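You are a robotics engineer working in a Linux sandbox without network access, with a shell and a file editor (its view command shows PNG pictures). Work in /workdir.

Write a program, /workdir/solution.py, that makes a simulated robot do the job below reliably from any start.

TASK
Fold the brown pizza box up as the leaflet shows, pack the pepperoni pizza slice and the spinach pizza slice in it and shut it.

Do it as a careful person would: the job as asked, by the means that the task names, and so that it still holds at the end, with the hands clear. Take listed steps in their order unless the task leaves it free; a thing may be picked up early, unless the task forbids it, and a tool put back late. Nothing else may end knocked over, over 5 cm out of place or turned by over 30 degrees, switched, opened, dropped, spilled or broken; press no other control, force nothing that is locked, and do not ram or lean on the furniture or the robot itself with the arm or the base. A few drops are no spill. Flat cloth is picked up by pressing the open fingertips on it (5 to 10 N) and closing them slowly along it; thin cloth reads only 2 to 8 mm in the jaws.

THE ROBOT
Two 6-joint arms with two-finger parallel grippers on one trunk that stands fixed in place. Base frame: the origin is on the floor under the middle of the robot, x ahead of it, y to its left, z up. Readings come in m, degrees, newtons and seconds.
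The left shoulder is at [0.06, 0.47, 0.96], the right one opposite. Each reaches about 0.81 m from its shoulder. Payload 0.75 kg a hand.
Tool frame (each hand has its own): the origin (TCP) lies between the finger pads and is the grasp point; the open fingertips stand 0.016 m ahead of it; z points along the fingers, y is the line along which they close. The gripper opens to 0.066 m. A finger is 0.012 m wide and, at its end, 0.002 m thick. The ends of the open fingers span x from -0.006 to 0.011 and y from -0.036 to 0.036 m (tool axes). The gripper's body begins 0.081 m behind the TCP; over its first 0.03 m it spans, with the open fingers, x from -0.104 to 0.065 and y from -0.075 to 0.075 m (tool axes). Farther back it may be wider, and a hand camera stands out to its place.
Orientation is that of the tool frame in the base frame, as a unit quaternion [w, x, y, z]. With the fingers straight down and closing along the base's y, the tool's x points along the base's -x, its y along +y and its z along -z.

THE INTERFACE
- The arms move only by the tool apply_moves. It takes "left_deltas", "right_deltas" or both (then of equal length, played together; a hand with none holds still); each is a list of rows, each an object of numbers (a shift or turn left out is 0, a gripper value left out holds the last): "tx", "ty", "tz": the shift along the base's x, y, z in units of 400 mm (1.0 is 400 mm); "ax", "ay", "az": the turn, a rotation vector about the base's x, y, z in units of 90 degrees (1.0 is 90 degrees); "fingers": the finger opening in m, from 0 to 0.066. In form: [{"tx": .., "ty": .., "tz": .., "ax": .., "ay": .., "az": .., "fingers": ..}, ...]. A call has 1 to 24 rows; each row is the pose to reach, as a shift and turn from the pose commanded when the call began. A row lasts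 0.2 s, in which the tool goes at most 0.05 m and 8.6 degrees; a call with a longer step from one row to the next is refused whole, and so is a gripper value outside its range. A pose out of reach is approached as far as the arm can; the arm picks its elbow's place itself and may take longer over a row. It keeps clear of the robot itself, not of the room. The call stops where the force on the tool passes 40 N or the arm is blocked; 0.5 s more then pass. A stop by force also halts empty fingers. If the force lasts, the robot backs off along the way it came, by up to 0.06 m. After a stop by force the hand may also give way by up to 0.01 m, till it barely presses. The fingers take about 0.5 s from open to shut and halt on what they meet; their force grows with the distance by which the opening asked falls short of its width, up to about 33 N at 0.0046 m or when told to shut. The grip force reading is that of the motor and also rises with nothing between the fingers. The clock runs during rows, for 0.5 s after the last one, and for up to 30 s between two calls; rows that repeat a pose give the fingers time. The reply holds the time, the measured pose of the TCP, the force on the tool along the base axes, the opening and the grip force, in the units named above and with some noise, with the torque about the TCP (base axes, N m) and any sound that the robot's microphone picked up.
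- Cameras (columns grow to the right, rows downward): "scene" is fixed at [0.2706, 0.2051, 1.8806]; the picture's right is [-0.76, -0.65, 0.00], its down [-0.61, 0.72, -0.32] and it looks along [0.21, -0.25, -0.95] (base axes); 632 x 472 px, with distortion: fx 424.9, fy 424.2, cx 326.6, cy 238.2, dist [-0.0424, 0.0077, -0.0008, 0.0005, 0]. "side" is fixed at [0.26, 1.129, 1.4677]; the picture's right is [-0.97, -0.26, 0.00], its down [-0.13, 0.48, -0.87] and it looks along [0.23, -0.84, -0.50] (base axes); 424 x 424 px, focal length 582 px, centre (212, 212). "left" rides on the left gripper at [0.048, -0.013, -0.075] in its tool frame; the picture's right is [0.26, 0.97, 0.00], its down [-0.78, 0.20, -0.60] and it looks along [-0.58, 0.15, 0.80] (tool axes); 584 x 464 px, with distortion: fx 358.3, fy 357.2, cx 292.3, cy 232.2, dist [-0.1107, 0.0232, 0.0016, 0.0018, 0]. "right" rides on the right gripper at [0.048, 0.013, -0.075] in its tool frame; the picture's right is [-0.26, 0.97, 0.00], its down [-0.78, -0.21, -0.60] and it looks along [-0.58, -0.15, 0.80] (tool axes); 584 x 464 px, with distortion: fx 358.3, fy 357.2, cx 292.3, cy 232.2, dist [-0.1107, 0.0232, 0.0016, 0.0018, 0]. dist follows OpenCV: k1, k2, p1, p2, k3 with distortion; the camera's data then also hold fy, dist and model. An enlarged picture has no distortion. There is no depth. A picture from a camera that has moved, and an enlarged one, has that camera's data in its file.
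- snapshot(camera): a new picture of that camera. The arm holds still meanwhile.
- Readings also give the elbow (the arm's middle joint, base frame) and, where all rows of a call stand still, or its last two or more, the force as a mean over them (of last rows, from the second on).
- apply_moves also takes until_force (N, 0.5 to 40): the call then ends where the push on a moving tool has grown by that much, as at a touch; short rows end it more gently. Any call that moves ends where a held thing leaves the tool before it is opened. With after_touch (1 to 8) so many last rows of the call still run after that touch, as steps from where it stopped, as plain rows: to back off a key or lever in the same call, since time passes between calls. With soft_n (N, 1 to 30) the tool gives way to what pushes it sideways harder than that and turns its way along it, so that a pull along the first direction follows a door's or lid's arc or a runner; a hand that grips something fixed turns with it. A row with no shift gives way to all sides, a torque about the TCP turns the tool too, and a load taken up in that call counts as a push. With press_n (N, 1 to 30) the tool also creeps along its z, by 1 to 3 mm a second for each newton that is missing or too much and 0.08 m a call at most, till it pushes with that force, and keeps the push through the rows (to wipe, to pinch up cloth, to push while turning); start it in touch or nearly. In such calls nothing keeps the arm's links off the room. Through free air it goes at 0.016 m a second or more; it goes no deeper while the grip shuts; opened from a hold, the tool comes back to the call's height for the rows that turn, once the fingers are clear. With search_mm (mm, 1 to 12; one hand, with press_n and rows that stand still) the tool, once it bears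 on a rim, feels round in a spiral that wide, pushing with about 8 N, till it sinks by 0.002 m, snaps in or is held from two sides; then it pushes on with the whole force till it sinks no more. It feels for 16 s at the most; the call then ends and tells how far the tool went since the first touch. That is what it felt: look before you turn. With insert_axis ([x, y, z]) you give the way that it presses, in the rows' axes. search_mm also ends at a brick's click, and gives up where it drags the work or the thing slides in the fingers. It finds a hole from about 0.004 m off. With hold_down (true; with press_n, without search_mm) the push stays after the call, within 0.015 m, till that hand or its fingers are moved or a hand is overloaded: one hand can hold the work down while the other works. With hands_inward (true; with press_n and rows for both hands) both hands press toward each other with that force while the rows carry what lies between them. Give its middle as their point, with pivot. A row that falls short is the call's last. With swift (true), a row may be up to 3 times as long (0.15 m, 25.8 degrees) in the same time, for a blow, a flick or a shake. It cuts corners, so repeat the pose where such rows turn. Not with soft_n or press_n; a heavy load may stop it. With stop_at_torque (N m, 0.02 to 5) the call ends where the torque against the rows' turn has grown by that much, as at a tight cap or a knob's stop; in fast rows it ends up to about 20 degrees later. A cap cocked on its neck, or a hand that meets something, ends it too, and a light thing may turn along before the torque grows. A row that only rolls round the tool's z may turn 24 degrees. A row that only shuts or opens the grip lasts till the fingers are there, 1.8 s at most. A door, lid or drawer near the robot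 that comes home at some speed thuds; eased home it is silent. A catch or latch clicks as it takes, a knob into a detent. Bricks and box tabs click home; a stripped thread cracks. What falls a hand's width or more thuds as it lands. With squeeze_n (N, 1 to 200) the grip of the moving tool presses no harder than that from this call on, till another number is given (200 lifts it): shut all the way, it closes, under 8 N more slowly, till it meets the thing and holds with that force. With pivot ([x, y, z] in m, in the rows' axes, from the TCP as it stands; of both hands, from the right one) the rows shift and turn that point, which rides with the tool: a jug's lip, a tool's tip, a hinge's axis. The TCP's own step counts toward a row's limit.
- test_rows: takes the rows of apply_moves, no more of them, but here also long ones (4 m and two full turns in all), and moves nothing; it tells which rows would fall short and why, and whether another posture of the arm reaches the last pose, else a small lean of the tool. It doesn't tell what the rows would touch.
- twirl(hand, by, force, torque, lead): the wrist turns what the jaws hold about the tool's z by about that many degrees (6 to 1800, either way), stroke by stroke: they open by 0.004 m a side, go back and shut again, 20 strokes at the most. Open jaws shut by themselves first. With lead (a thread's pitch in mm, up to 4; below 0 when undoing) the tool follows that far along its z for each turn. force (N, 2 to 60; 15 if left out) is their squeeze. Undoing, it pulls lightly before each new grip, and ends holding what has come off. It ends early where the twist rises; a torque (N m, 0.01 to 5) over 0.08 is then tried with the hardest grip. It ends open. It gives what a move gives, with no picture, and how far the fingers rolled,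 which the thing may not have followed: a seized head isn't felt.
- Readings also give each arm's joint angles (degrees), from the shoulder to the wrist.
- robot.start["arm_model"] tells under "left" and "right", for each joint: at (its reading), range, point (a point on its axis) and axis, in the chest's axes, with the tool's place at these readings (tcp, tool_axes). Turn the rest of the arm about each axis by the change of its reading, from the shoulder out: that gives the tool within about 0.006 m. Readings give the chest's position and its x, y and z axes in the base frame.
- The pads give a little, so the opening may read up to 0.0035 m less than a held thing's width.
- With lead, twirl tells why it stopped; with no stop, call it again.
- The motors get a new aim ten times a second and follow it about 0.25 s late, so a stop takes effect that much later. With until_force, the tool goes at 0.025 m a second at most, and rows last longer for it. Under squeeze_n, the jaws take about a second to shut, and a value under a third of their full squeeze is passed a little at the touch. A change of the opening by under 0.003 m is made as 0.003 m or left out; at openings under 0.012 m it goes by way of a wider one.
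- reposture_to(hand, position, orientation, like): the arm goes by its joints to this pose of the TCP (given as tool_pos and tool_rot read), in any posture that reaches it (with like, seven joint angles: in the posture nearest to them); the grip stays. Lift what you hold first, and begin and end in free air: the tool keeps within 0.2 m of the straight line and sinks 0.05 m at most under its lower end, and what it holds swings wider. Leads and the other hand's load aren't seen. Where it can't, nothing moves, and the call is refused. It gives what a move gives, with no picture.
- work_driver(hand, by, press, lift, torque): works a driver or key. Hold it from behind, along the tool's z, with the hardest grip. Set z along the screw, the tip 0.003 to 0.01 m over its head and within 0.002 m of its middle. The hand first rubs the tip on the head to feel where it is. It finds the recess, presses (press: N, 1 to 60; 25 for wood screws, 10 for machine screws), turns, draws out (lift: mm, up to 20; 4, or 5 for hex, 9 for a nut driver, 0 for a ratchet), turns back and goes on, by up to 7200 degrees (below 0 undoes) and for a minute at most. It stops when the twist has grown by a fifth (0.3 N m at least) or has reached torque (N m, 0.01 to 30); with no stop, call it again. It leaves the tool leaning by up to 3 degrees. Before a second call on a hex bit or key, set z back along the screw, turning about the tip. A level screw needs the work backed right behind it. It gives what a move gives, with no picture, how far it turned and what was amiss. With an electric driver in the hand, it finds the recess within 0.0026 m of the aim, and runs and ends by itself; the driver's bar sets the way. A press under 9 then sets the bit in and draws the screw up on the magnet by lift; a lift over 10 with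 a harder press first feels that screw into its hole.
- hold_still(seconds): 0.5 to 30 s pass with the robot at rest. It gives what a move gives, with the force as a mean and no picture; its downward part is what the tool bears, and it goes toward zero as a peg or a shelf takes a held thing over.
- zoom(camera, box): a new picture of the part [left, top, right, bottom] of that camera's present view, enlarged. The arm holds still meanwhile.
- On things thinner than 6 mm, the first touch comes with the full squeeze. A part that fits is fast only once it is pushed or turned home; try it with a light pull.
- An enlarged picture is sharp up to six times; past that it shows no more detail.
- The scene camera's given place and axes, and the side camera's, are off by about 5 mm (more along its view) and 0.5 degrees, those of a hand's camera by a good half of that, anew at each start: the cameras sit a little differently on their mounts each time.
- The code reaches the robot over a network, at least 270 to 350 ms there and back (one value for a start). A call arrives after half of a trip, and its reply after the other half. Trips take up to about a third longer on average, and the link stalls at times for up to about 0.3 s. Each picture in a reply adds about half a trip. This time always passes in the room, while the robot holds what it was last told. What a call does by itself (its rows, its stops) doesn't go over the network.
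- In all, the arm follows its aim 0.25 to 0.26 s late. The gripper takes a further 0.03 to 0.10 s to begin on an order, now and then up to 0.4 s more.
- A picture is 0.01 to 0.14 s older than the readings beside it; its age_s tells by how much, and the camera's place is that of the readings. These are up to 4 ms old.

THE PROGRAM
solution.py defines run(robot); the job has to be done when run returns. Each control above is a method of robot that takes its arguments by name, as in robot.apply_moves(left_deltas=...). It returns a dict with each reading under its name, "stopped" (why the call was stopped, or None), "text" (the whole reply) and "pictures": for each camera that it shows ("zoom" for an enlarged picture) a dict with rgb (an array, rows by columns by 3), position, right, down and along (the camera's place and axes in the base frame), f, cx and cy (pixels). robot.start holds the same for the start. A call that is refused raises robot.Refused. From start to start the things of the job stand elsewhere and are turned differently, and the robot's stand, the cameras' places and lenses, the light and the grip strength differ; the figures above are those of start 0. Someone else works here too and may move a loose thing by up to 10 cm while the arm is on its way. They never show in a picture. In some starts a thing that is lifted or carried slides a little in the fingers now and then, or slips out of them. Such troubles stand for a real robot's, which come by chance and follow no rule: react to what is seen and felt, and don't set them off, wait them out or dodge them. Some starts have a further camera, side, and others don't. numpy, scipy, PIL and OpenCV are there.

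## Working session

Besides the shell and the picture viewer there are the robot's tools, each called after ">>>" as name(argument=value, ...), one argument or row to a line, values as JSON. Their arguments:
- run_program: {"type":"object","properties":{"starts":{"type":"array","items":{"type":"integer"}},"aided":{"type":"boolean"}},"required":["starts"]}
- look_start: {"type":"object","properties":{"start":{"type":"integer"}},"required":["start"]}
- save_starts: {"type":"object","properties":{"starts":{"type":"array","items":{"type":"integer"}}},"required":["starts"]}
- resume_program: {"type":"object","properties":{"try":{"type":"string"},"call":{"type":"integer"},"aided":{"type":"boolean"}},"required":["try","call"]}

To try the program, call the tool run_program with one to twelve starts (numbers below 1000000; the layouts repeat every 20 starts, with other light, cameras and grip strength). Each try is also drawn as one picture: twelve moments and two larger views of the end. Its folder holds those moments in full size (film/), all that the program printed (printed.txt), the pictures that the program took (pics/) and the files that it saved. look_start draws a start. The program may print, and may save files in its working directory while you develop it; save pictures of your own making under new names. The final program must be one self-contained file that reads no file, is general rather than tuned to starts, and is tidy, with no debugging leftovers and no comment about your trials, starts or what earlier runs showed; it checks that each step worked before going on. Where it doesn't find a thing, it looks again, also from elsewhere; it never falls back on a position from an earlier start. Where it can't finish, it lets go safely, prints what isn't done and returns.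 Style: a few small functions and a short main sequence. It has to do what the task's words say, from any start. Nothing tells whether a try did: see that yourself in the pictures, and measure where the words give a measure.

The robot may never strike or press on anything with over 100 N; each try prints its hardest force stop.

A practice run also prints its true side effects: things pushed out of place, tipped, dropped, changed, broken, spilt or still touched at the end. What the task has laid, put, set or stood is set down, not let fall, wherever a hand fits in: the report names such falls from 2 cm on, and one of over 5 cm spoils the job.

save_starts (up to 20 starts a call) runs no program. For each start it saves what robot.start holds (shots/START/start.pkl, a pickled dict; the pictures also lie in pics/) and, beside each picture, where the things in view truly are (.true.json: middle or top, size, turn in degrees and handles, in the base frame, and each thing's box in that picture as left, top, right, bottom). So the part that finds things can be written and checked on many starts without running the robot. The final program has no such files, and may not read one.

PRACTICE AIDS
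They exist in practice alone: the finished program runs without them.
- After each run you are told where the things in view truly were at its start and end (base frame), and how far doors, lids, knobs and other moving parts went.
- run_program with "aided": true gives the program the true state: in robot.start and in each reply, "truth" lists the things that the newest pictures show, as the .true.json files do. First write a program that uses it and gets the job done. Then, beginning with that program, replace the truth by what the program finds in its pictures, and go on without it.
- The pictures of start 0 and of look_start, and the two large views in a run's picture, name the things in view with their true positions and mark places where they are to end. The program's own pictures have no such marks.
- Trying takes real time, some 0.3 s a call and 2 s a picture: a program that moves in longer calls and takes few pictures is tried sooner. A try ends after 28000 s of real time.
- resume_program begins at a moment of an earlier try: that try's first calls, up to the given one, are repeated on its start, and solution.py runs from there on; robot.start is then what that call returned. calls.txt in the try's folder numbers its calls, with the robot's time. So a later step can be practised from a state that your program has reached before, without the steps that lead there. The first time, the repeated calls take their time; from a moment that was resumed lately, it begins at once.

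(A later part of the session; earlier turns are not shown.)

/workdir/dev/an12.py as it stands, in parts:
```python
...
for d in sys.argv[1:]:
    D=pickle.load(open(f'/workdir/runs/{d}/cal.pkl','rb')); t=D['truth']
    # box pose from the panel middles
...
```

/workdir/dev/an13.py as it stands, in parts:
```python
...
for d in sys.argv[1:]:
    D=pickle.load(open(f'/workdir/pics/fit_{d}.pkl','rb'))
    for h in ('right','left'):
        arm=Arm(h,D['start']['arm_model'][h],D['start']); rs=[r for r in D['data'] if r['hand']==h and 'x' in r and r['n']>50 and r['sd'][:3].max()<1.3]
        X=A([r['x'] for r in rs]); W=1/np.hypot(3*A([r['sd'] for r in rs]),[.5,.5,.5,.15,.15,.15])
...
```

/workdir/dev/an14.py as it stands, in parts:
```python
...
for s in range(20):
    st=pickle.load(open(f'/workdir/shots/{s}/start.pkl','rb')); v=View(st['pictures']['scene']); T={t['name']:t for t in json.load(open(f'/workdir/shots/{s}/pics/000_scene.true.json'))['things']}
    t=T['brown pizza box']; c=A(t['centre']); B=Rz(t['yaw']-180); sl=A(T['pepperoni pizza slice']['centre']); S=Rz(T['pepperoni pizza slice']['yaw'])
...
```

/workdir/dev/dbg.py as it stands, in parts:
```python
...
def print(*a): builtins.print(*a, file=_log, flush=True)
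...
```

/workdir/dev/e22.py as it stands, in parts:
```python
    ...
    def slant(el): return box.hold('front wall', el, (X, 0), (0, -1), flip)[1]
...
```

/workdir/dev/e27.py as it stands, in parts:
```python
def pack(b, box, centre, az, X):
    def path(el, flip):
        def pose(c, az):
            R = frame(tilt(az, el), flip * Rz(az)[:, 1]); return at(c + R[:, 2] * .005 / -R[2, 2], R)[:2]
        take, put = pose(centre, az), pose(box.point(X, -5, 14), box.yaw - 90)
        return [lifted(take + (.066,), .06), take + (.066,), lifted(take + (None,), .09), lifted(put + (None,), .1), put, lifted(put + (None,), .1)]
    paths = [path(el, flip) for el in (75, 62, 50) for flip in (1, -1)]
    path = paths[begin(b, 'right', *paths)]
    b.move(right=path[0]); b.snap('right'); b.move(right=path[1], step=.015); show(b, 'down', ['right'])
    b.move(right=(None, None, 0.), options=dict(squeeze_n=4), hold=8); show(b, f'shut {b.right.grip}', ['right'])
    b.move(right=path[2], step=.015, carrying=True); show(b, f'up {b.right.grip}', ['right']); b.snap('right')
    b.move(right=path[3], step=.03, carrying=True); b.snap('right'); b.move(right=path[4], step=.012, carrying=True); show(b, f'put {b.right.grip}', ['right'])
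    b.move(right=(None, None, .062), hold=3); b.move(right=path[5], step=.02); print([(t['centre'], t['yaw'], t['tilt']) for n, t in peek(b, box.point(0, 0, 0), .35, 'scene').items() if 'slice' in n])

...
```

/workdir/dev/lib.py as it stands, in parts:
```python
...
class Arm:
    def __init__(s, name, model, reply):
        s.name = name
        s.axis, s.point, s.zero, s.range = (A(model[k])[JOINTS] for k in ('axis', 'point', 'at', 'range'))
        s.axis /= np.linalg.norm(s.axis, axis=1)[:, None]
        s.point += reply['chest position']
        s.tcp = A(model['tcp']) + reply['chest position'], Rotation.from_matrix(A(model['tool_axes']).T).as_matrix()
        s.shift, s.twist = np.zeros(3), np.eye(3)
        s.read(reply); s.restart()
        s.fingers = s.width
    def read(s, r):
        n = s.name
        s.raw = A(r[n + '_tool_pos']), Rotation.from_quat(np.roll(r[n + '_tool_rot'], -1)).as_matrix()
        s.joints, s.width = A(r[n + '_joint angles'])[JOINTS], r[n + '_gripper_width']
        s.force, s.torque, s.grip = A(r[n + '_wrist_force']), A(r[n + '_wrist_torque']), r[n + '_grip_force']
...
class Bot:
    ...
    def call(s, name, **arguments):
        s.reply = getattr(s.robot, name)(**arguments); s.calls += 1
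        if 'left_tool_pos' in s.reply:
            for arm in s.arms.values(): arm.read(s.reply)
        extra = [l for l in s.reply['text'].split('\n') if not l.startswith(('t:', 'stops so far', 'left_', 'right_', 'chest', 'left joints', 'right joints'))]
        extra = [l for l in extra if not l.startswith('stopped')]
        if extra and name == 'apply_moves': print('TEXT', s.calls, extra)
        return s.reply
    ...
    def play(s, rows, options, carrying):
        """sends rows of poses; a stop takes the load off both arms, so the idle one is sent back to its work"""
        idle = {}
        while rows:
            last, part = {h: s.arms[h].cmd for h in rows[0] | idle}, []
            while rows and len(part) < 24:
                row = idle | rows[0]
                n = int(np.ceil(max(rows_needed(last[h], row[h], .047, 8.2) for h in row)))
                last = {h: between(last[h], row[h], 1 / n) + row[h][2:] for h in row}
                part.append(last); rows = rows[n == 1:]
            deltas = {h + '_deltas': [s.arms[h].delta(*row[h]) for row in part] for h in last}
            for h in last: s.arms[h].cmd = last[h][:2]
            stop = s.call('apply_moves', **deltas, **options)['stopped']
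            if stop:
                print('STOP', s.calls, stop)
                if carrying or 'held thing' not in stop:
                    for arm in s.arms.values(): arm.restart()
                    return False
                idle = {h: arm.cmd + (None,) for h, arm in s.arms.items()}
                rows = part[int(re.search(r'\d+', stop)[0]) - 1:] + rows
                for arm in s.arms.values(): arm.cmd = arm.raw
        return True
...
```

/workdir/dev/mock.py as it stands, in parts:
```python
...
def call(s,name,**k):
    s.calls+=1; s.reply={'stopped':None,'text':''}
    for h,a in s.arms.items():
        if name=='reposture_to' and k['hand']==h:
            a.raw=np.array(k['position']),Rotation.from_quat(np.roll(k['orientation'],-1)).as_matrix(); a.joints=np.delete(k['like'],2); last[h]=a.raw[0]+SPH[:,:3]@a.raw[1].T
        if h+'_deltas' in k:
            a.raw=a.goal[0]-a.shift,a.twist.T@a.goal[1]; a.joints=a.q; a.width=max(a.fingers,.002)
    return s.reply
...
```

View /workdir/pics/m.png

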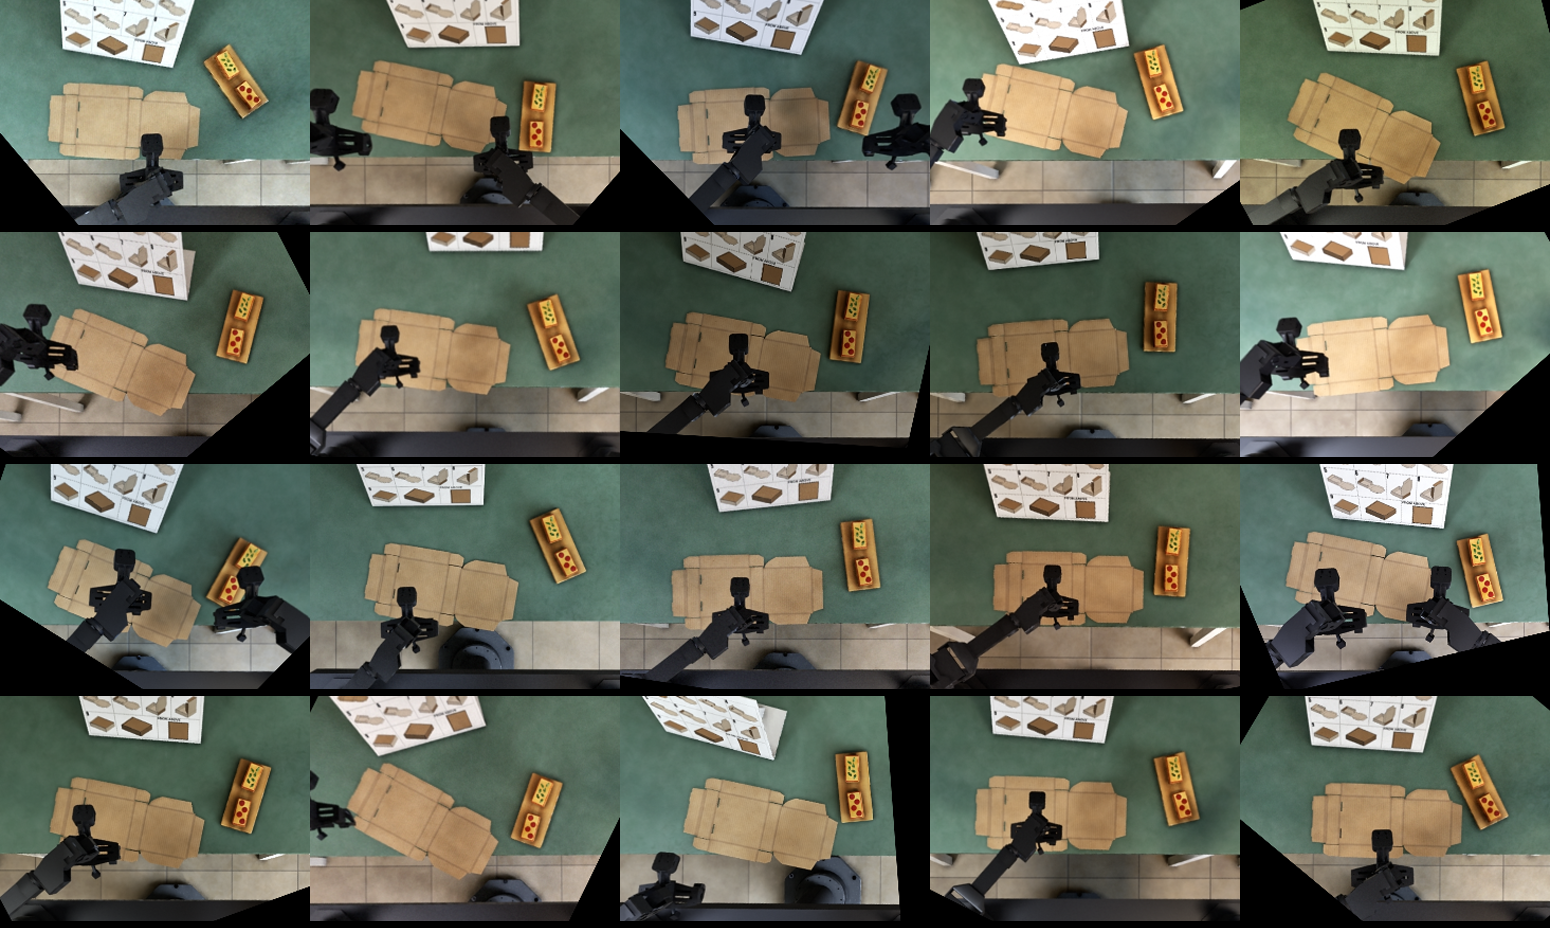

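```bash
mkdir -p /workdir/src; cd /workdir; cat > src/a_arm.py <<'E'
"""Folds the pizza box, packs the two slices in it and shuts it."""
import re
from dataclasses import dataclass, field, replace

import cv2
import numpy as np
from scipy.ndimage import gaussian_filter, map_coordinates
from scipy.optimize import least_squares
from scipy.spatial.transform import Rotation

TABLE = .74                        # height of the table top
TIP = .016                         # the fingertips stand this far ahead of the TCP
OPEN = .066
UP = np.array([0., 0, 1])


class Failed(Exception):
    """A step that did not work."""


# ---------------------------------------------------------------- geometry (metres and degrees)

def vec(*values):
    return np.array(values, float)


def turn(rotation_vector):
    return cv2.Rodrigues(np.radians(np.array(rotation_vector, float)))[0]


def turn_z(angle):
    return turn([0, 0, angle])


def angle_of(R):
    return np.degrees(Rotation.from_matrix(R).as_rotvec())


def frame(z, y):
    """The tool's axes, from the way that the fingers point and the line along which they close."""
    z = z / np.linalg.norm(z)
    y = y - z * (y @ z)
    y = y / np.linalg.norm(y)
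    return np.c_[np.cross(y, z), y, z]


def slanted(bearing, steep, roll=0):
    """Fingers that point down toward a bearing; unrolled, they are side by side."""
    return turn_z(bearing) @ turn([0, 90 + steep, 0]) @ turn_z(roll)


@dataclass(frozen=True)
class Pose:
    """An aim for a hand: the TCP, the tool's axes, the opening (None keeps it) and the force to lean on with."""
    p: np.ndarray
    R: np.ndarray
    fingers: float = None
    push: np.ndarray = field(default_factory=lambda: np.zeros(3))

    def but(self, **changes):
        return replace(self, **changes)

    def away(self, up=0., back=0.):
        return Pose(self.p + up * UP - back * self.R[:, 2], self.R, self.fingers)

    def toward(self, other, share):
        return Pose(self.p + share * (other.p - self.p), turn(share * angle_of(other.R @ self.R.T)) @ self.R,
                    other.fingers, self.push + share * (other.push - self.push))

    def steps_to(self, other, step, degrees):
        return int(np.ceil(max(np.linalg.norm(other.p - self.p) / step, np.linalg.norm(other.push - self.push) / 3,
                               np.linalg.norm(angle_of(other.R @ self.R.T)) / degrees, .01)))


def tips_at(point, R, fingers=None, side=0):
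    """The pose that has the tip of one finger (side -1 or 1), or the middle between the tips, at a point."""
    return Pose(point - R @ vec(0, side * (fingers or 0) / 2, TIP), R, fingers)


# ---------------------------------------------------------------- the arms

JOINTS = [0, 1, 3, 4, 5, 6]
STIFFNESS = vec(72, 220, 170, 60, 65, 12)      # N m per radian
SAG = vec(0, 2.3, 1.7, 2, 1, 0)                # degrees for each metre of the hand's lever
LAG = vec([.12, .15, .35, .2, .22, .15], [0, 1.4, .35, .5, .6, 0])    # friction: degrees, and more by the lever
# How far off the readings may be: joints (degrees), shoulder (mm, degrees), camera mount (mm, degrees).
FLAWS = vec(1.2, .8, .8, 2.5, 2.5, 2.5, 12, 12, 4, .5, .5, 3, 3, 3, .4, .4, .4)
HULL = vec(*[(x, y, z) for z in (-.081, -.111) for x, w in ((.02, .075), (-.02, .075), (-.104, .025)) for y in (w, -w)],
           (.062, 0, -.065), (.035, 0, -.2), (-.035, 0, -.2), (0, .035, -.2), (0, -.035, -.2))
TRUNK = vec([-1, -1, 0], [.184, 1, .839])
WRISTS = [(0, bend, roll) for bend in (50, -50) for roll in (100, -100)] + \
         [(twist, bend, 0) for bend in (50, -50) for twist in (90, -90)]


class Arm:
    """One arm: where its hand truly is, and what to tell the soft joints so that it comes to a pose."""

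    def __init__(self, name, start):
        model = start['arm_model'][name]
        self.name, self.flaws = name, np.zeros(len(FLAWS))
        self.axis, self.point, self.zero, self.range = (vec(*model[key])[JOINTS] for key in ('axis', 'point', 'at', 'range'))
        self.axis /= np.linalg.norm(self.axis, axis=1)[:, None]
        self.point += start['chest position']
        self.tool = vec(*model['tcp']) + start['chest position'], Rotation.from_matrix(vec(*model['tool_axes']).T).as_matrix()
        self.read(start)
        self.restart(self.width)

    def read(self, reply):
        position, rotation, joints, self.width = (reply[f'{self.name}_{key}'] for key in (
            'tool_pos', 'tool_rot', 'joint angles', 'gripper_width'))
        self.joints = vec(*joints)[JOINTS]
        self.reading = Pose(vec(*position), Rotation.from_quat(np.roll(rotation, -1)).as_matrix())

    def restart(self, fingers):
        """Takes the present pose for the aim, as the robot does after a stop."""
        self.sent, self.aim = self.reading, self.pose.but(fingers=fingers)
        self.q, self.drift = self.joints.copy(), np.zeros(6)

    @property
    def pose(self):
        p, R, _ = self.true(self.joints)
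        return Pose(p + self.reading.p - self.chain(self.joints)[0], R)

    def chain(self, q):
        """The TCP, the tool's axes and their change per degree of each joint, as the robot reckons them."""
        R, t, axes, points = np.eye(3), np.zeros(3), [], []
        for axis, point, angle in zip(self.axis, self.point, q - self.zero):
            axes.append(R @ axis)
            points.append(R @ point + t)
            Q = turn(axis * angle)
            t, R = t + R @ (point - Q @ point), R @ Q
        p = R @ self.tool[0] + t
        return p, R @ self.tool[1], np.c_[np.radians(np.cross(axes, p - points)), axes].T

    def true(self, q):
        p, R, J = self.chain(q + self.flaws[:6])
        Q, shoulder = turn([*self.flaws[9:11], 0]), self.point[1]
        return shoulder + Q @ (p - shoulder) + self.flaws[6:9] / 1000, Q @ R, J

    def solve(self, pose, q):
        """The joint angles near q for a pose, or None where it is out of reach."""
        weight, (low, high) = vec(1, 1, 1, .003, .003, .003), self.range.T
        for _ in range(30):
            p, R, J = self.true(q)
            miss, J = np.r_[pose.p - p, angle_of(pose.R @ R.T)] * weight, J * weight[:, None]
            if np.linalg.norm(miss) < 1e-4:
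                break
            step = np.linalg.solve(J.T @ J + 2e-8 * np.eye(6), J.T @ miss)
            q = np.clip(q + step * min(1, 20 / abs(step).max()), low, high)
        return q if np.linalg.norm(miss) < .001 else None

    def command(self, pose):
        """The pose to send, allowing for the joints' offsets, sag and friction and for the push that is wanted."""
        q = self.solve(pose, self.q)
        if q is None:
            raise Failed(f'the {self.name} hand does not reach {pose.p.round(2)}')
        self.drift, self.q = np.clip(self.drift + (q - self.q) / .15, -1, 1), q
        J = np.degrees(self.chain(q)[2][:3])
        lead = SAG * J[2] + (LAG[0] + LAG[1] * abs(J[2])) * self.drift + np.degrees(J.T @ pose.push / STIFFNESS)
        return Pose(*self.chain(np.clip(q + lead, *self.range.T))[:2], pose.fingers)

    def shortfall(self):
        """The force that would take the hand the rest of the way to its aim."""
        J = np.degrees(self.chain(self.q)[2][:3])
        return np.linalg.solve(J / STIFFNESS @ J.T, self.aim.p - self.pose.p)

    def posture(self, path, obstacles):
        """How well the arm can follow a path, and the joint angles to begin it with (None if it cannot)."""
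        poses, best = path[:1], (-np.inf, None)
        for a, b in zip(path, path[1:]):
            n = a.steps_to(b, .04, 8)
            poses += [a.toward(b, (i + 1) / n) for i in range(n)]
        body = np.vstack([pose.p + HULL @ pose.R.T for pose in poses])
        if any(((body > low) & (body < high)).all(1).any() for low, high in obstacles):
            return best
        wrist = poses[0].p - .2 * poses[0].R[:, 2] - self.point[1]
        swing = np.degrees(np.arctan2(wrist[1], wrist[0]) - np.arctan2(-self.axis[1, 0], self.axis[1, 1]))
        for seed in WRISTS:
            track = [np.r_[self.zero[0] + swing * self.axis[0, 2], 30, 80, seed]]
            for pose in poses:
                track.append(self.solve(pose, track[-1]))
                if track[-1] is None:
                    break
            else:
                track = vec(*track[1:])
                room = np.minimum(track - self.range[:, 0], self.range[:, 1] - track).min(0) / [10, 3, 3, 12, 6, 12]
                calm = 25 / (1 + abs(np.diff(track, axis=0, prepend=track[:1])).max())
                score = min(room.min(), calm, 2) - abs(track[0] - self.q).sum() / 2000
                best = max(best, (score, track[0]), key=lambda option: option[0])
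        return best

    def row(self, pose):
        values = np.r_[(pose.p - self.sent.p) / .4, angle_of(pose.R @ self.sent.R.T) / 90]
        row = dict(zip(('tx', 'ty', 'tz', 'ax', 'ay', 'az'), values.tolist()))
        return row if pose.fingers is None else row | {'fingers': float(np.clip(pose.fingers, 0, OPEN))}


class Hands:
    """Moves the two arms along paths of true poses."""

    def __init__(self, robot):
        self.robot, self.heard = robot, ''
        self.arms = {name: Arm(name, robot.start) for name in ('left', 'right')}
        self.obstacles, self.free_air = [TRUNK], TABLE + .15

    def call(self, control, **arguments):
        try:
            reply = getattr(self.robot, control)(**arguments)
        except self.robot.Refused as refusal:
            raise Failed(f'the robot refused a move: {refusal}')
        for arm in self.arms.values():
            arm.read(reply)
        self.heard += ' '.join(re.findall('heard:.*', reply['text']))
        return reply['stopped']

    def halt(self, why):
        for arm in self.arms.values():
            arm.restart(arm.aim.fingers)
        raise Failed(why)

    def move(self, step=.03, degrees=6, wait=0., squeeze=None, **paths):
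        """Moves hands together, each to a pose or through a list of poses, and waits there for some seconds."""
        paths = {name: path if isinstance(path, list) else [path] for name, path in paths.items()}
        rows = []
        for aims in zip(*paths.values()):
            legs = [(self.arms[name], self.arms[name].aim, aim) for name, aim in zip(paths, aims)]
            n = max(old.steps_to(new, step, degrees) for _, old, new in legs)
            rows += [{arm.name: arm.command(old.toward(new, (i + 1) / n)) for arm, old, new in legs} for i in range(n)]
            for arm, old, new in legs:
                arm.aim = new.but(fingers=old.fingers) if new.fingers is None else new
        self.play(rows + rows[-1:] * round(wait / .2), {'squeeze_n': squeeze} if squeeze else {})

    def play(self, rows, options):
        """Sends rows of poses. Card that slides in the fingers stops a call and slackens both arms: then it goes on."""
        idle, slides = {}, 0
        while rows:
            last, part = {name: self.arms[name].sent for name in rows[0] | idle}, []
            while rows and len(part) < 24:
                row = idle | rows[0]
                n = max(last[name].steps_to(row[name], .047, 8.2) for name in row)
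                last = {name: last[name].toward(row[name], 1 / n) for name in row}
                part.append(last)
                rows = rows[n == 1:]
            deltas = {f'{name}_deltas': [self.arms[name].row(row[name]) for row in part] for name in last}
            for name in last:
                self.arms[name].sent = last[name]
            stop = self.call('apply_moves', **deltas, **options)
            if stop and ('held thing' not in stop or slides > 8):
                self.halt(f'a move was stopped: {stop}')
            if stop:
                idle, slides = {name: arm.sent.but(fingers=None) for name, arm in self.arms.items()}, slides + 1
                rows = part[int(re.search(r'\d+', stop)[0]) - 1:] + rows
                for arm in self.arms.values():
                    arm.sent = arm.reading

    def grip(self, hand, width, squeeze=None, wait=.8):
        """Sets the fingers where the hand is, and gives the opening that they come to."""
        self.move(**{hand: self.arms[hand].aim.but(fingers=width)}, squeeze=squeeze, wait=wait)
        return self.arms[hand].width

    def follow(self, hand, path, force):
        """Keeps to a path against a load, leaning on it as hard as is needed, up to this force."""
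        arm = self.arms[hand]
        push = arm.aim.push
        for pose in path:
            for _ in range(3):
                self.move(**{hand: pose.but(push=push)}, step=.004)
                push = push + .7 * arm.shortfall()
                push *= force / max(force, np.linalg.norm(push))
                if np.linalg.norm(arm.aim.p - arm.pose.p) < .003:
                    break

    def rise(self, hand):
        aim = self.arms[hand].aim
        if aim.p[2] < self.free_air - .005:
            self.move(**{hand: aim.away(self.free_air - aim.p[2])})

    def begin(self, hand, ways):
        """Of several ways to do a thing, each a list of paths, takes the one that suits the arm and goes above its start."""
        arm = self.arms[hand]
        paths = [sum(way, []) for way in ways]
        paths = [[path[0].away(max(0, self.free_air - path[0].p[2]))] + path for path in paths]
        postures = [arm.posture(path, self.obstacles) for path in paths]
        best = int(np.argmax([score for score, _ in postures]))
        q = postures[best][1]
        if q is None:
            raise Failed(f'the {hand} hand has no way to {paths[0][1].p.round(2)}')
        self.rise(hand)
        p, R, _ = arm.chain(q)
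        stop = self.call('reposture_to', hand=hand, position=p.tolist(), like=np.insert(q, 2, 0).tolist(),
                         orientation=np.roll(Rotation.from_matrix(R).as_quat(), 1).tolist())
        if stop:
            self.halt(f'the {hand} arm was stopped on its way: {stop}')
        arm.drift, arm.q = np.sign(q - arm.q), q
        arm.sent, arm.aim = Pose(p, R), paths[best][0].but(fingers=arm.aim.fingers)
        return ways[best]

    def park(self, *hands):
        """Takes hands out of the scene camera's view of the work."""
        for hand in hands:
            spot = Pose(vec(.28, .64 if hand == 'left' else -.64, max(1., self.free_air)), slanted(0, 90))
            if np.linalg.norm(self.arms[hand].aim.p - spot.p) > .08:
                self.begin(hand, [[[spot]]])
E
cat > src/b_box.py <<'E'


# ---------------------------------------------------------------- the things

def mirrored(half):
    return half + [(-x, y) for x, y in half[::-1]]


def blank_panels():
    """The blank in mm, from the middle of its base, y toward the front wall: parent, hinge (point, axis), outline."""
    panels = {
        'base': (None, None, mirrored([(91.5, -96.7), (91.5, 96.5)])),
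        'front wall': ('base', (0, 96.5, 1, 0), mirrored([(92.9, 96.5), (92.9, 144.6)])),
        'wall top': ('front wall', (0, 144.6, 1, 0), mirrored([(88.5, 144.6), (88.5, 151.4)])),
        'inner wall': ('wall top', (0, 151.4, 1, 0), mirrored([(88.5, 151.4), (85.1, 196.7)])),
        'back wall': ('base', (0, -96.7, -1, 0), mirrored([(91.5, -144.8), (91.5, -96.7)])),
        'lid': ('back wall', (0, -144.8, -1, 0), mirrored([(87.3, -327.5), (87.3, -144.8)])),
        'flap': ('lid', (0, -327.5, -1, 0), mirrored([(69.8, -367.3), (81.6, -327.5)])),
    }
    for side, k in SIDES.items():
        for name, parent, (x, y, ax, ay), corners in (
                ('side', 'base', (91.5, 0, 0, -1), [(91.5, -93.4), (139.6, -93.4), (139.6, 93.4), (91.5, 93.4)]),
                ('front ear', f'{side} side', (0, 93.4, 1, 0),
                 [(95.1, 93.4), (137.4, 93.4), (137.4, 132.6), (127.4, 152.3), (95.1, 152.3)]),
                ('back ear', f'{side} side', (0, -93.4, -1, 0),
                 [(95.1, -148.7), (127.2, -148.7), (137.3, -129.3), (137.3, -93.4), (95.1, -93.4)]),
                ('wing', 'lid', (87.3, 0, 0, -1),
                 [(87.3, -321.7), (126.6, -305.7), (126.6, -195.5), (119, -180), (110.7, -167), (96.7, -154.4), (87.3, -151.5)]),
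                ('tab', 'inner wall', (0, 0, 0, 0), [(67.7, 196.7), (65.3, 199.7), (35, 199.7), (32.7, 196.7)])):
            panels[f'{side} {name}'] = parent, (k * x, y, ax, k * ay), [(k * u, v) for u, v in corners]
    return panels


SIDES = {'left': 1, 'right': -1}
PANELS = blank_panels()
CARD = 3                           # mm
SLABS = {name: vec(*[(x, y, z) for z in (CARD / 2, -CARD / 2) for x, y in panel[2]]) / 1000 for name, panel in PANELS.items()}
SLICE = vec(.1, .052, .022)
CHEESE = vec(*[(x, y, 0) for x, y in mirrored([(45.5, -21.5), (45.5, 21.5)])]) / 1000
BOARD = TABLE + .012


@dataclass(frozen=True)
class Thing:
    """Something that lies level: its middle and how it is turned."""
    x: float
    y: float
    yaw: float
    z: float = TABLE
    folds: dict = field(default_factory=dict)

    def at(self, x, y, yaw):
        return replace(self, x=x, y=y, yaw=yaw)

    def bent(self, folds):
        return replace(self, folds=self.folds | folds)

    def angle(self, panel):
        return self.folds.get(panel, 0.)

    def point(self, x=0., y=0., z=0.):
        """The place of a point that is given in mm in the thing's own axes."""
        return vec(self.x, self.y, self.z) + turn_z(self.yaw) @ vec(x, y, z) / 1000

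    def off(self, other):
        """How far, at most, its main part lies from that of another."""
        return np.hypot(self.x - other.x, self.y - other.y) + .1 * np.radians(abs(self.yaw - other.yaw))


class Slice(Thing):
    def solids(self):
        return [self.point(z=SLICE[2] * 1000) + CHEESE @ turn_z(self.yaw).T]

    @staticmethod
    def tint(r, g, b):
        """Higher on the cheese than on the rim of sauce round it."""
        return np.clip(np.log(g / r), -1.1, -.3)


class Box(Thing):
    def place(self, panel):
        """The turn and the shift that take a panel from its place in the flat blank to where it is."""
        parent, hinge, _ = PANELS[panel]
        if parent is None:
            return turn_z(self.yaw), self.point(z=CARD / 2)
        R, t = self.place(parent)
        Q, pivot = turn(vec(*hinge[2:], 0) * self.angle(panel)), vec(*hinge[:2], 0) / 1000
        return R @ Q, t + R @ (pivot - Q @ pivot)

    def on(self, panel, x, y, z=0.):
        """The place of a point of a panel, given in mm as in the flat blank."""
        R, t = self.place(panel)
        return t + R @ vec(x, y, z) / 1000

    def hold(self, panel, angle, xy, along, flip):
        """Fingers on the two faces of a panel that is folded this far; their tips are at xy and point along."""
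        box = self.bent({panel: angle})
        R = box.place(panel)[0]
        return tips_at(box.on(panel, *xy), frame(R @ vec(*along, 0), flip * R[:, 2]))

    def solids(self):
        return [t + SLABS[panel] @ R.T for panel in PANELS for R, t in [self.place(panel)]]

    @staticmethod
    def tint(r, g, b):
        """Higher on brown card than on the table and the floor."""
        return np.log(r * r / (g * b))
E
cat > src/c_sight.py <<'E'


# ---------------------------------------------------------------- seeing

class View:
    """A picture without distortion, with the place of its camera."""

    def __init__(self, picture):
        self.R = Rotation.from_matrix(np.c_[picture['right'], picture['down'], picture['along']]).as_matrix()
        self.p = vec(*picture['position'])
        self.K = vec([picture['f'], 0, picture['cx'] - .5], [0, picture.get('fy', picture['f']), picture['cy'] - .5], [0, 0, 1])
        rgb = np.ascontiguousarray(picture['rgb'])
        if picture.get('dist') is not None:
            rgb = cv2.undistort(rgb, self.K, vec(*picture['dist']))
        self.rgb = np.moveaxis(gaussian_filter(rgb + 8., (.7, .7, 0)), 2, 0)
        r, g, b = self.rgb
        self.green = np.log(g * g / (r * b))
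        black = (self.rgb.max(0) < .4 * np.percentile(r, 90)) & (self.green < .17) & (r < 1.25 * b)
        self.robot = cv2.morphologyEx(black.astype('u1'), cv2.MORPH_OPEN, np.ones((5, 5)))

    def project(self, points):
        ahead = (points - self.p) @ self.R
        return ahead[..., :2] / np.maximum(ahead[..., 2:], .001) * np.diag(self.K)[:2] + self.K[:2, 2]

    def scale(self, points):
        """Pixels to a millimetre."""
        return self.K[0, 0] / 1000 / np.linalg.norm(points - self.p, axis=-1)

    def ground(self, pixel, height):
        ray = self.R @ np.linalg.solve(self.K, np.r_[pixel, 1])
        return self.p + ray * (height - self.p[2]) / ray[2]


def sample(image, pixels, outside=0.):
    return map_coordinates(image, [pixels[..., 1], pixels[..., 0]], output=float, order=1, cval=outside)


def outline(view, thing, gap=.004):
    """Points on a thing's silhouette, as weights on its corners, and the way out of it in the picture."""
    solids = thing.solids()
    corners, ends = np.vstack(solids), np.cumsum([len(solid) for solid in solids])
    pixels, mask, weights, normals = view.project(corners), np.zeros_like(view.robot), [], []
    for own in np.split(np.arange(len(corners)), ends[:-1]):
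        hull = own[cv2.convexHull(pixels[own].astype('f4'), returnPoints=False)[:, 0]]
        cv2.fillConvexPoly(mask, np.round(pixels[hull] * 16).astype('i4'), 1, shift=4)
        for a, b in zip(hull, np.roll(hull, -1)):
            n = int(np.linalg.norm(corners[b] - corners[a]) / gap)
            share, along = (np.arange(n) + .5) / max(n, 1), pixels[b] - pixels[a]
            weights.append(np.zeros((n, len(corners))))
            weights[-1][:, a], weights[-1][:, b] = 1 - share, share
            normals += [vec(along[1], -along[0]) / np.linalg.norm(along)] * n
    weights, normals = np.vstack(weights), vec(*normals)
    points = weights @ corners
    beyond = view.project(points) + normals * (1.5 + vec([0], [2], [4]) * view.scale(points))[..., None]
    free = (sample(mask, beyond, 1).max(0) < .5) & ((points - view.p) @ view.R[:, 2] > .05)
    return weights[free], normals[free]


def edges(view, thing, reach):
    """Seeks the thing's edges within some mm of its outline: weights, normals, pixels and the share that was found."""
    weights, normals = outline(view, thing)
    points = weights @ np.vstack(thing.solids())
    offsets = np.linspace(-1, 1, 41)
    ways = normals * (reach * view.scale(points) + 1)[:, None]
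    lines = view.project(points)[:, None] + offsets[:, None] * ways[:, None]
    tint, half = thing.tint(*view.rgb), 1.5 * normals[:, None]
    fall = sample(tint, lines - half) - sample(tint, lines + half)
    hidden = np.maximum(sample(view.robot, lines - 2 * half, 1), sample(view.robot, lines + 2 * half, 1)) > 0
    peak = (fall >= np.roll(fall, 1, 1)) & (fall >= np.roll(fall, -1, 1)) & (abs(offsets) < 1) & ~hidden
    score = np.minimum(fall, .4 + fall / 4) * peak * (1 - offsets ** 2 / 2)
    found, seen = score.max(1) > .07, ~hidden[:, 20]
    pixels = lines[np.arange(len(lines)), score.argmax(1)]
    return weights[found], normals[found], pixels[found], (found & seen).sum() / (seen.sum() + 5)


def misses(view, thing, found):
    """By how many mm the edges that were found lie off the thing's."""
    weights, normals, pixels, _ = found
    points = weights @ np.vstack(thing.solids())
    return ((view.project(points) - pixels) * normals).sum(1) / view.scale(points)


def search(view, thing, reach, turns):
    """Shifts the thing by up to reach, and turns it, to where its outline fits the picture best."""
    middle = np.vstack(thing.solids()).mean(0)
    cell = max(1., (3 if isinstance(thing, Box) else 1) * view.scale(middle))
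    n = int(reach * 1000 * view.scale(middle) / cell)
    shrink = lambda image: cv2.resize(image, None, fx=1 / cell, fy=1 / cell, interpolation=cv2.INTER_AREA)
    slope = np.dstack(np.gradient(gaussian_filter(shrink(thing.tint(*view.rgb)), 1))[::-1])
    slope *= (cv2.dilate(shrink(view.robot), np.ones((3, 3))) == 0)[..., None] / (.05 + np.linalg.norm(slope, axis=2, keepdims=True))
    slope, best = np.pad(slope, ((n + 2, n + 2), (n + 2, n + 2), (0, 0))), (-np.inf, thing)
    for angle in turns:
        x, y, _ = middle + turn_z(angle) @ (thing.point() - middle)
        turned = thing.at(x, y, thing.yaw + angle)
        weights, normals = outline(view, turned, .008)
        cells = (view.project(weights @ np.vstack(turned.solids())) / cell).astype(int) + 1
        fit = np.zeros((2 * n + 1, 2 * n + 1))
        for (u, v), normal in zip(cells + 1, normals):
            fit -= slope[v:v + 2 * n + 1, u:u + 2 * n + 1] @ normal
        if fit.max() > best[0]:
            shift = (vec(*np.unravel_index(fit.argmax(), fit.shape))[::-1] - n) * cell
            dx, dy, _ = view.ground(view.project(middle) + shift, middle[2]) - middle
            best = fit.max(), turned.at(x + dx, y + dy, turned.yaw)
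    return best[1]


def refine(view, thing, folds=(), reaches=(8, 5, 3, 2)):
    """Fits the thing's place, and these folds, to the edges; also gives the share of its outline that fits."""
    def varied(v):
        moved = thing.at(thing.x + v[0] / 1000, thing.y + v[1] / 1000, thing.yaw + v[2])
        return moved.bent({panel: thing.angle(panel) + change for panel, change in zip(folds, v[3:])})

    v = np.zeros(3 + len(folds))
    for reach in reaches:
        found = edges(view, varied(v), reach)
        v = least_squares(lambda v: np.r_[misses(view, varied(v), found), v / 20], v, loss='cauchy', f_scale=reach / 4).x
    return varied(v), found[3]
E
cat > dev/off2.py <<'E'
import os,sys,glob,json,pickle,time
for _f in ('a_arm','b_box','c_sight'): exec(compile(open(f'/workdir/src/{_f}.py').read(),_f,'exec'))
np.set_printoptions(precision=3,suppress=True,linewidth=200)
def load(f):
    f=f[:-4] if f.endswith('.png') else f
    pic=json.load(open(f+'.json')); pic['rgb']=cv2.imread(f+'.png')[...,::-1]; return pic
def mont(ims,cols,w,name='/workdir/pics/m.png'):
    h=w*3//4; W=np.zeros((h*-(-len(ims)//cols),w*cols,3),'u1')
    for i,m in enumerate(ims):
        k=min(w/m.shape[1],h/m.shape[0]); m=cv2.resize(m,None,fx=k,fy=k,interpolation=cv2.INTER_AREA if k<1 else cv2.INTER_CUBIC)[:h,:w]
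        W[h*(i//cols):h*(i//cols)+m.shape[0],w*(i%cols):w*(i%cols)+m.shape[1]]=m
    cv2.imwrite(name,W[...,::-1])
def draw(v,thing,text=''):
    im=np.ascontiguousarray(np.clip(np.moveaxis(v.rgb,0,2)-8,0,255).astype('u1')); im[v.robot>0,2]=110
    w,n=outline(v,thing)
    for p in v.project(w@np.vstack(thing.solids())): cv2.circle(im,tuple(np.round(p*4).astype(int)),5,(255,0,255),-1,shift=2)
    cv2.putText(im,text,(5,36),0,1.2,(255,255,0),2); return im
def things(s): return {t['name']:t for t in json.load(open(f'/workdir/shots/{s}/pics/000_scene.true.json'))['things']}
E
cat > dev/an15.py <<'E'
exec(open('/workdir/dev/off2.py').read())
tiles=[]
for s in range(20):
    st=pickle.load(open(f'/workdir/shots/{s}/start.pkl','rb')); v=View(st['pictures']['scene']); t=things(s)['brown pizza box']; t0=time.time()
    box=search(v,Box(.5,.2,0),.25,range(-60,61,4)); box=search(v,box,.03,range(-4,5)); box,sh=refine(v,box)
    print(s,vec(box.x-t['centre'][0],box.y-t['centre'][1])*1000,round((box.yaw-t['yaw'])%360-180,1),round(sh,2),round(time.time()-t0,1)); tiles.append(draw(v,box,str(s)))
mont(tiles,5,320)
E
python3 dev/an15.py
```

```text
0 [0.534 6.476] -0.4 0.97 1.2
1 [9.992 6.001] 0.4 0.89 1.4
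2 [-0.464  7.205] 0.2 0.91 1.3
3 [ -3.252 -13.613] -0.5 0.98 1.0
4 [  2.418 -17.186] 0.4 0.84 0.9
5 [-4.229 -7.896] 0.0 0.97 1.0
6 [ 20.555 -11.103] -1.0 0.67 1.0
7 [2.671 2.016] -0.2 0.71 1.0
8 [-3.463  9.635] -0.6 0.95 1.2
9 [ 3.816 -3.222] 0.0 0.95 1.1
10 [-5.563 -2.801] 0.1 0.99 1.0
11 [  8.619 -19.419] -0.3 0.89 0.7
12 [ 2.17  -8.787] 0.6 0.82 0.8
13 [-9.147 -0.582] 0.1 0.97 0.8
14 [-2.908  1.953] 0.7 0.97 1.1
15 [ 7.61  -7.433] -0.4 0.97 1.3
16 [-2.434  8.163] 0.0 0.93 1.4
17 [ 1.274 -7.018] -0.7 0.94 1.1
18 [9.073 2.263] 0.2 0.89 1.4
19 [ 5.989 11.474] -0.1 0.98 1.3
```

```bash
cd /workdir; python3 - <<'E'
s=open('src/c_sight.py').read()
s=s.replace('''def misses(view, thing, found):
    """By how many mm the edges that were found lie off the thing's."""
    weights, normals, pixels, _ = found
    points = weights @ np.vstack(thing.solids())
''','''def misses(view, solids, found):
    """By how many mm the edges that were found lie off those of the solids."""
    weights, normals, pixels, _ = found
    points = weights @ np.vstack(solids)
''').replace("misses(view, varied(v), found)","misses(view, varied(v).solids(), found)")
s+='''

def place_camera(arm, view):
    """Puts a hand's picture where the arm's flaws, as far as they are known, say that it was taken."""
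    joints, offset, axes = view.mount
    p, R, _ = arm.true(joints)
    view.p, view.R = p + R @ (offset + arm.flaws[11:14] / 1000), R @ turn(arm.flaws[14:]) @ axes


def fit_flaws(arm, sights, reach):
    """Fits the arm's flaws to its pictures of the box; each sight is a picture, the box, and the box as it shows."""
    matches = [(view, box.solids(), edges(view, shown, reach)) for view, box, shown in sights]

    def errors(flaws):
        arm.flaws = flaws
        for view, _, _ in matches:
            place_camera(arm, view)
        miss = np.concatenate([misses(*match) for match in matches]) / (reach / 4)
        return np.r_[np.arcsinh(miss) / 3, flaws / FLAWS]

    errors(least_squares(errors, arm.flaws, x_scale=FLAWS).x)
    return [found[3] for _, _, found in matches]


def fit_scene_camera(view, box):
    """The shift and the turn about the box that bring the scene camera to the right height and slant."""
    p, R, pivot, v = view.p, view.R, box.point(), np.zeros(6)

    def errors(v):
        Q = turn(v[3:])
        view.p, view.R = pivot + Q @ (p - pivot) + v[:3] / 1000, Q @ R
        return np.r_[np.arcsinh(misses(view, box.solids(), found) / (reach / 4)) / 3, v / [5, 5, 10, .5, .5, .5]]

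    for reach in (6, 3, 2):
        found = edges(view, box, reach)
        v = least_squares(errors, v).x
        errors(v)
    return view.p, view.R @ R.T
'''
open('src/c_sight.py','w').write(s)
E
cat > dev/an16.py <<'E'
exec(open('/workdir/dev/off2.py').read())
def hview(arm,r):
    v=View(r['pic']); p,R,_=arm.chain(r['joints']); v.mount=r['joints'],R.T@(v.p-p),R.T@v.R; place_camera(arm,v); return v
def cal(arm,rs,box):
    arm.flaws=np.zeros(17); sights=[]
    for r in rs:
        v=hview(arm,r); shown=box
        if len(sights)<2: shown=refine(v,search(v,box,.06,range(-9,10,3)),reaches=(16,12))[0]
        fit_flaws(arm,sights+[(v,box,shown)],12); sights.append((v,box,box))
        for reach in (8,4): sh=fit_flaws(arm,sights,reach)
    sh=fit_flaws(arm,sights,2); return sights,sh
for d in sys.argv[1:]:
    D=pickle.load(open(f'/workdir/runs/{d}/cal.pkl','rb')); F=pickle.load(open(f'/workdir/pics/fit_{d}.pkl','rb')); true=Box(*F['c'][:2],angle_of(F['B'])[2])
    v=View(D['scene']); box,sh=refine(v,search(v,true,.05,range(-4,5,2))); p0=v.p; p,Q=fit_scene_camera(v,box); print(d,sh,(p-p0)*1000,angle_of(Q),refine(v,box)[1],(box.point()-true.point())*1000,box.yaw-true.yaw)
    for h in ('right','left'):
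        arm=Arm(h,D['start']); rs=[r for r in D['data'] if r['hand']==h and not r['board']]; t0=time.time()
        rs.sort(key=lambda r: r['pic']['along'][2]); rs=rs[:18]
        S,sh=cal(arm,rs,true); ref=arm.flaws.copy(); print(h,ref.round(1),vec(*sh).round(2),round(time.time()-t0))
        res=np.concatenate([misses(v,b.solids(),edges(v,b,2)) for v,b,_ in S]); print('  res mean',res.mean().round(2),'sd',res.std().round(2))
        pickle.dump(ref,open(f'/workdir/pics/flaws_{d}_{h}.pkl','wb'))
        rng=np.random.default_rng(0); qs=[]
        while len(qs)<30:
            ps=Pose(vec(rng.uniform(.3,.5),rng.uniform(-.15,.1) if h=='right' else rng.uniform(.05,.35),.79),slanted(rng.uniform(0,360),rng.uniform(40,90),rng.uniform(0,360))); q=arm.posture([ps],[])[1]
            if q is not None: qs.append(q)
        def tips(f): arm.flaws=f; return vec(*[p+R[:,2]*TIP for q in qs for p,R,_ in [arm.true(q)]])
        for n in (5,8):
            out=[]
            for k in range(3):
                ix=np.sort(np.r_[rng.integers(4),4+rng.permutation(14)[:n-1]]); cal(arm,[rs[i] for i in ix],true); E=np.linalg.norm(tips(arm.flaws)-tips(ref),axis=1)*1000; out.append(f'{E.mean():.1f}/{E.max():.1f}')
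            print('  ',n,out)
E
python3 dev/an16.py 049_start12 050_start3 050_start9
```

```text
049_start12 0.7869249394673123 [  7.82   -7.854 -10.348] [0.468 0.23  0.186] 0.9734299516908212 [ 2.187 -8.61   0.   ] 0.11701151807582622
right [ 0.7  0.8  0.1 -2.4  0.3  0.8  2.3  2.6  2.5  0.1 -0.4  2.6 -0.1  1.9 -0.   0.3  0. ] [0.97 0.97 0.96 0.93 0.96 0.97 0.96 0.98 0.97 0.95 0.97 0.97 0.98 0.96 0.96 0.98 0.98 0.97] 31
  res mean -0.16 sd 0.73
   5 ['1.4/2.0', '0.8/1.4', '1.0/1.8']
   8 ['0.9/1.6', '0.4/0.6', '0.3/0.6']
left [ 0.4  0.5 -0.5 -0.6 -0.9 -0.7 -2.8  0.8  1.8 -0.4  0.4 -1.4  1.5 -0.5 -0.   0.3  0.1] [0.93 0.93 0.96 0.95 0.93 0.95 0.92 0.96 0.88 0.94 0.92 0.97 0.97 0.94 0.92 0.93 0.93 0.91] 33
  res mean -0.17 sd 0.75
   5 ['2.1/2.9', '1.4/1.8', '3.2/6.4']
   8 ['0.8/1.3', '1.8/2.7', '2.4/4.9']
050_start3 0.9826732673267327 [  3.278 -19.893 -16.048] [ 0.864  0.056 -0.034] 0.9852579852579852 [ -2.972 -12.743   0.   ] -0.09650990388817604
right [-0.9  0.3  0.1  3.4  0.6  2.4  4.9 -3.8 -0.3  0.5 -0.2 -1.  -0.3 -4.1 -0.   0.2  0.1] [0.96 0.97 0.87 0.97 0.97 0.97 0.95 0.97 0.98 0.98 0.96 0.98 0.98 0.98 0.97 0.98 0.97 0.98] 22
  res mean -0.17 sd 0.65
   5 ['0.6/1.1', '2.1/2.4', '1.2/1.5']
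   8 ['1.6/2.0', '0.3/0.5', '1.6/2.2']
left [ 0.4  0.3 -0.  -1.7  0.8 -0.9  2.9 -4.4  0.7  0.1 -0.1  0.3 -0.4 -2.7  0.2  0.3  0. ] [0.86 0.87 0.92 0.95 0.91 0.96 0.82 0.93 0.98 0.96 0.82 0.92 0.92 0.94 0.9  0.94 0.95 0.88] 26
  res mean -0.2 sd 0.7
   5 ['2.0/2.5', '2.2/2.6', '1.0/1.5']
   8 ['0.3/0.3', '0.6/0.9', '0.5/0.8']
050_start9 0.9454094292803971 [ 6.583 -3.232 -8.273] [ 0.251  0.29  -0.211] 0.9877450980392157 [ 3.468 -2.4    0.   ] -0.3929706604612999
right [ 0.3  0.2 -0.8 -0.7  3.5  1.1 10.4 -0.9  0.9  0.   0.5 -3.5 -1.9  2.6 -0.1 -0.2  0. ] [0.96 0.89 0.66 0.97 0.97 0.7  0.98 0.97 0.98 0.93 0.98 0.98 0.97 0.98 0.97 0.93 0.89 0.97] 25
  res mean -0.13 sd 0.78
   5 ['0.5/1.5', '2.6/3.9', '1.2/3.8']
   8 ['0.4/0.6', '0.7/1.1', '0.7/1.2']
left [-0.9  0.8 -0.1  2.3  1.5  3.6  5.8  0.6  0.6 -0.5 -0.4 -3.1  2.2  3.6  0.   0.2 -0.1] [0.77 0.64 0.78 0.52 0.93 0.82 0.76 0.91 0.76 0.86 0.95 0.95 0.84 0.85 0.92 0.87 0.84 0.86] 25
  res mean -0.23 sd 0.89
   5 ['1.1/1.9', '1.6/2.7', '1.9/2.4']
   8 ['29.9/33.5', '1.9/4.3', '1.1/1.4']
```

```bash
cd /workdir; cat > dev/an17.py <<'E'
exec(open('/workdir/dev/an16.py').read().split('for d in sys')[0])
tiles=[]; ALL=[]
for d in ('049_start12','050_start3','050_start9'):
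    D=pickle.load(open(f'/workdir/runs/{d}/cal.pkl','rb')); F=pickle.load(open(f'/workdir/pics/fit_{d}.pkl','rb')); true=Box(*F['c'][:2],angle_of(F['B'])[2])
    for h in ('right','left'):
        arm=Arm(h,D['start']); arm.flaws=pickle.load(open(f'/workdir/pics/flaws_{d}_{h}.pkl','rb')); rs=[r for r in D['data'] if r['hand']==h and not r['board']]; rs.sort(key=lambda r: r['pic']['along'][2]); R=[]
        for i,r in enumerate(rs[:18]):
            v=hview(arm,r); f=edges(v,true,2.5); m=misses(v,true.solids(),f); P=f[0]@np.vstack(true.solids()); g=sample(v.green,f[2]+f[1]*6)
            R.append(np.c_[m,P[:,2]<.7415,g>.2,m*v.scale(P)])
            if d[-1]=='9' and h=='left' and i<4:
                im=draw(v,Box(0,9,0)) if 0 else np.ascontiguousarray(np.clip(np.moveaxis(v.rgb,0,2)-8,0,255).astype('u1')); im[v.robot>0,2]=110
                for p,e in zip(f[2],m): cv2.circle(im,tuple(p.round().astype(int)),2,(255,0,0) if e>.7 else (0,0,255) if e<-.7 else (0,255,0),-1)
                tiles.append(im)
        R=np.vstack(R); print(d,h,[(f'{k.sum()} {np.median(R[k,0]):.2f} {1.48*np.median(abs(R[k,0]-np.median(R[k,0]))):.2f}') for lo in (0,1) for gr in (1,0) for k in [(R[:,1]==lo)&(R[:,2]==gr)]])
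mont(tiles,2,584)
E
python3 dev/an17.py
```

```text
049_start12 right ['2145 -0.17 0.56', '821 0.16 0.71', '539 -0.32 0.62', '335 0.00 0.27']
049_start12 left ['1901 -0.17 0.52', '748 0.17 0.55', '253 -0.17 0.74', '141 -0.50 0.49']
050_start3 right ['2526 -0.16 0.55', '164 -0.19 0.59', '947 -0.19 0.53', '44 -0.99 0.97']
050_start3 left ['2485 -0.17 0.52', '293 0.18 0.71', '680 -0.17 0.52', '51 -0.70 1.31']
050_start9 right ['2044 -0.17 0.72', '833 0.20 0.85', '872 -0.32 0.47', '380 0.08 0.68']
050_start9 left ['1714 -0.17 0.67', '760 0.00 1.16', '484 -0.48 0.72', '206 -0.17 0.73']
```

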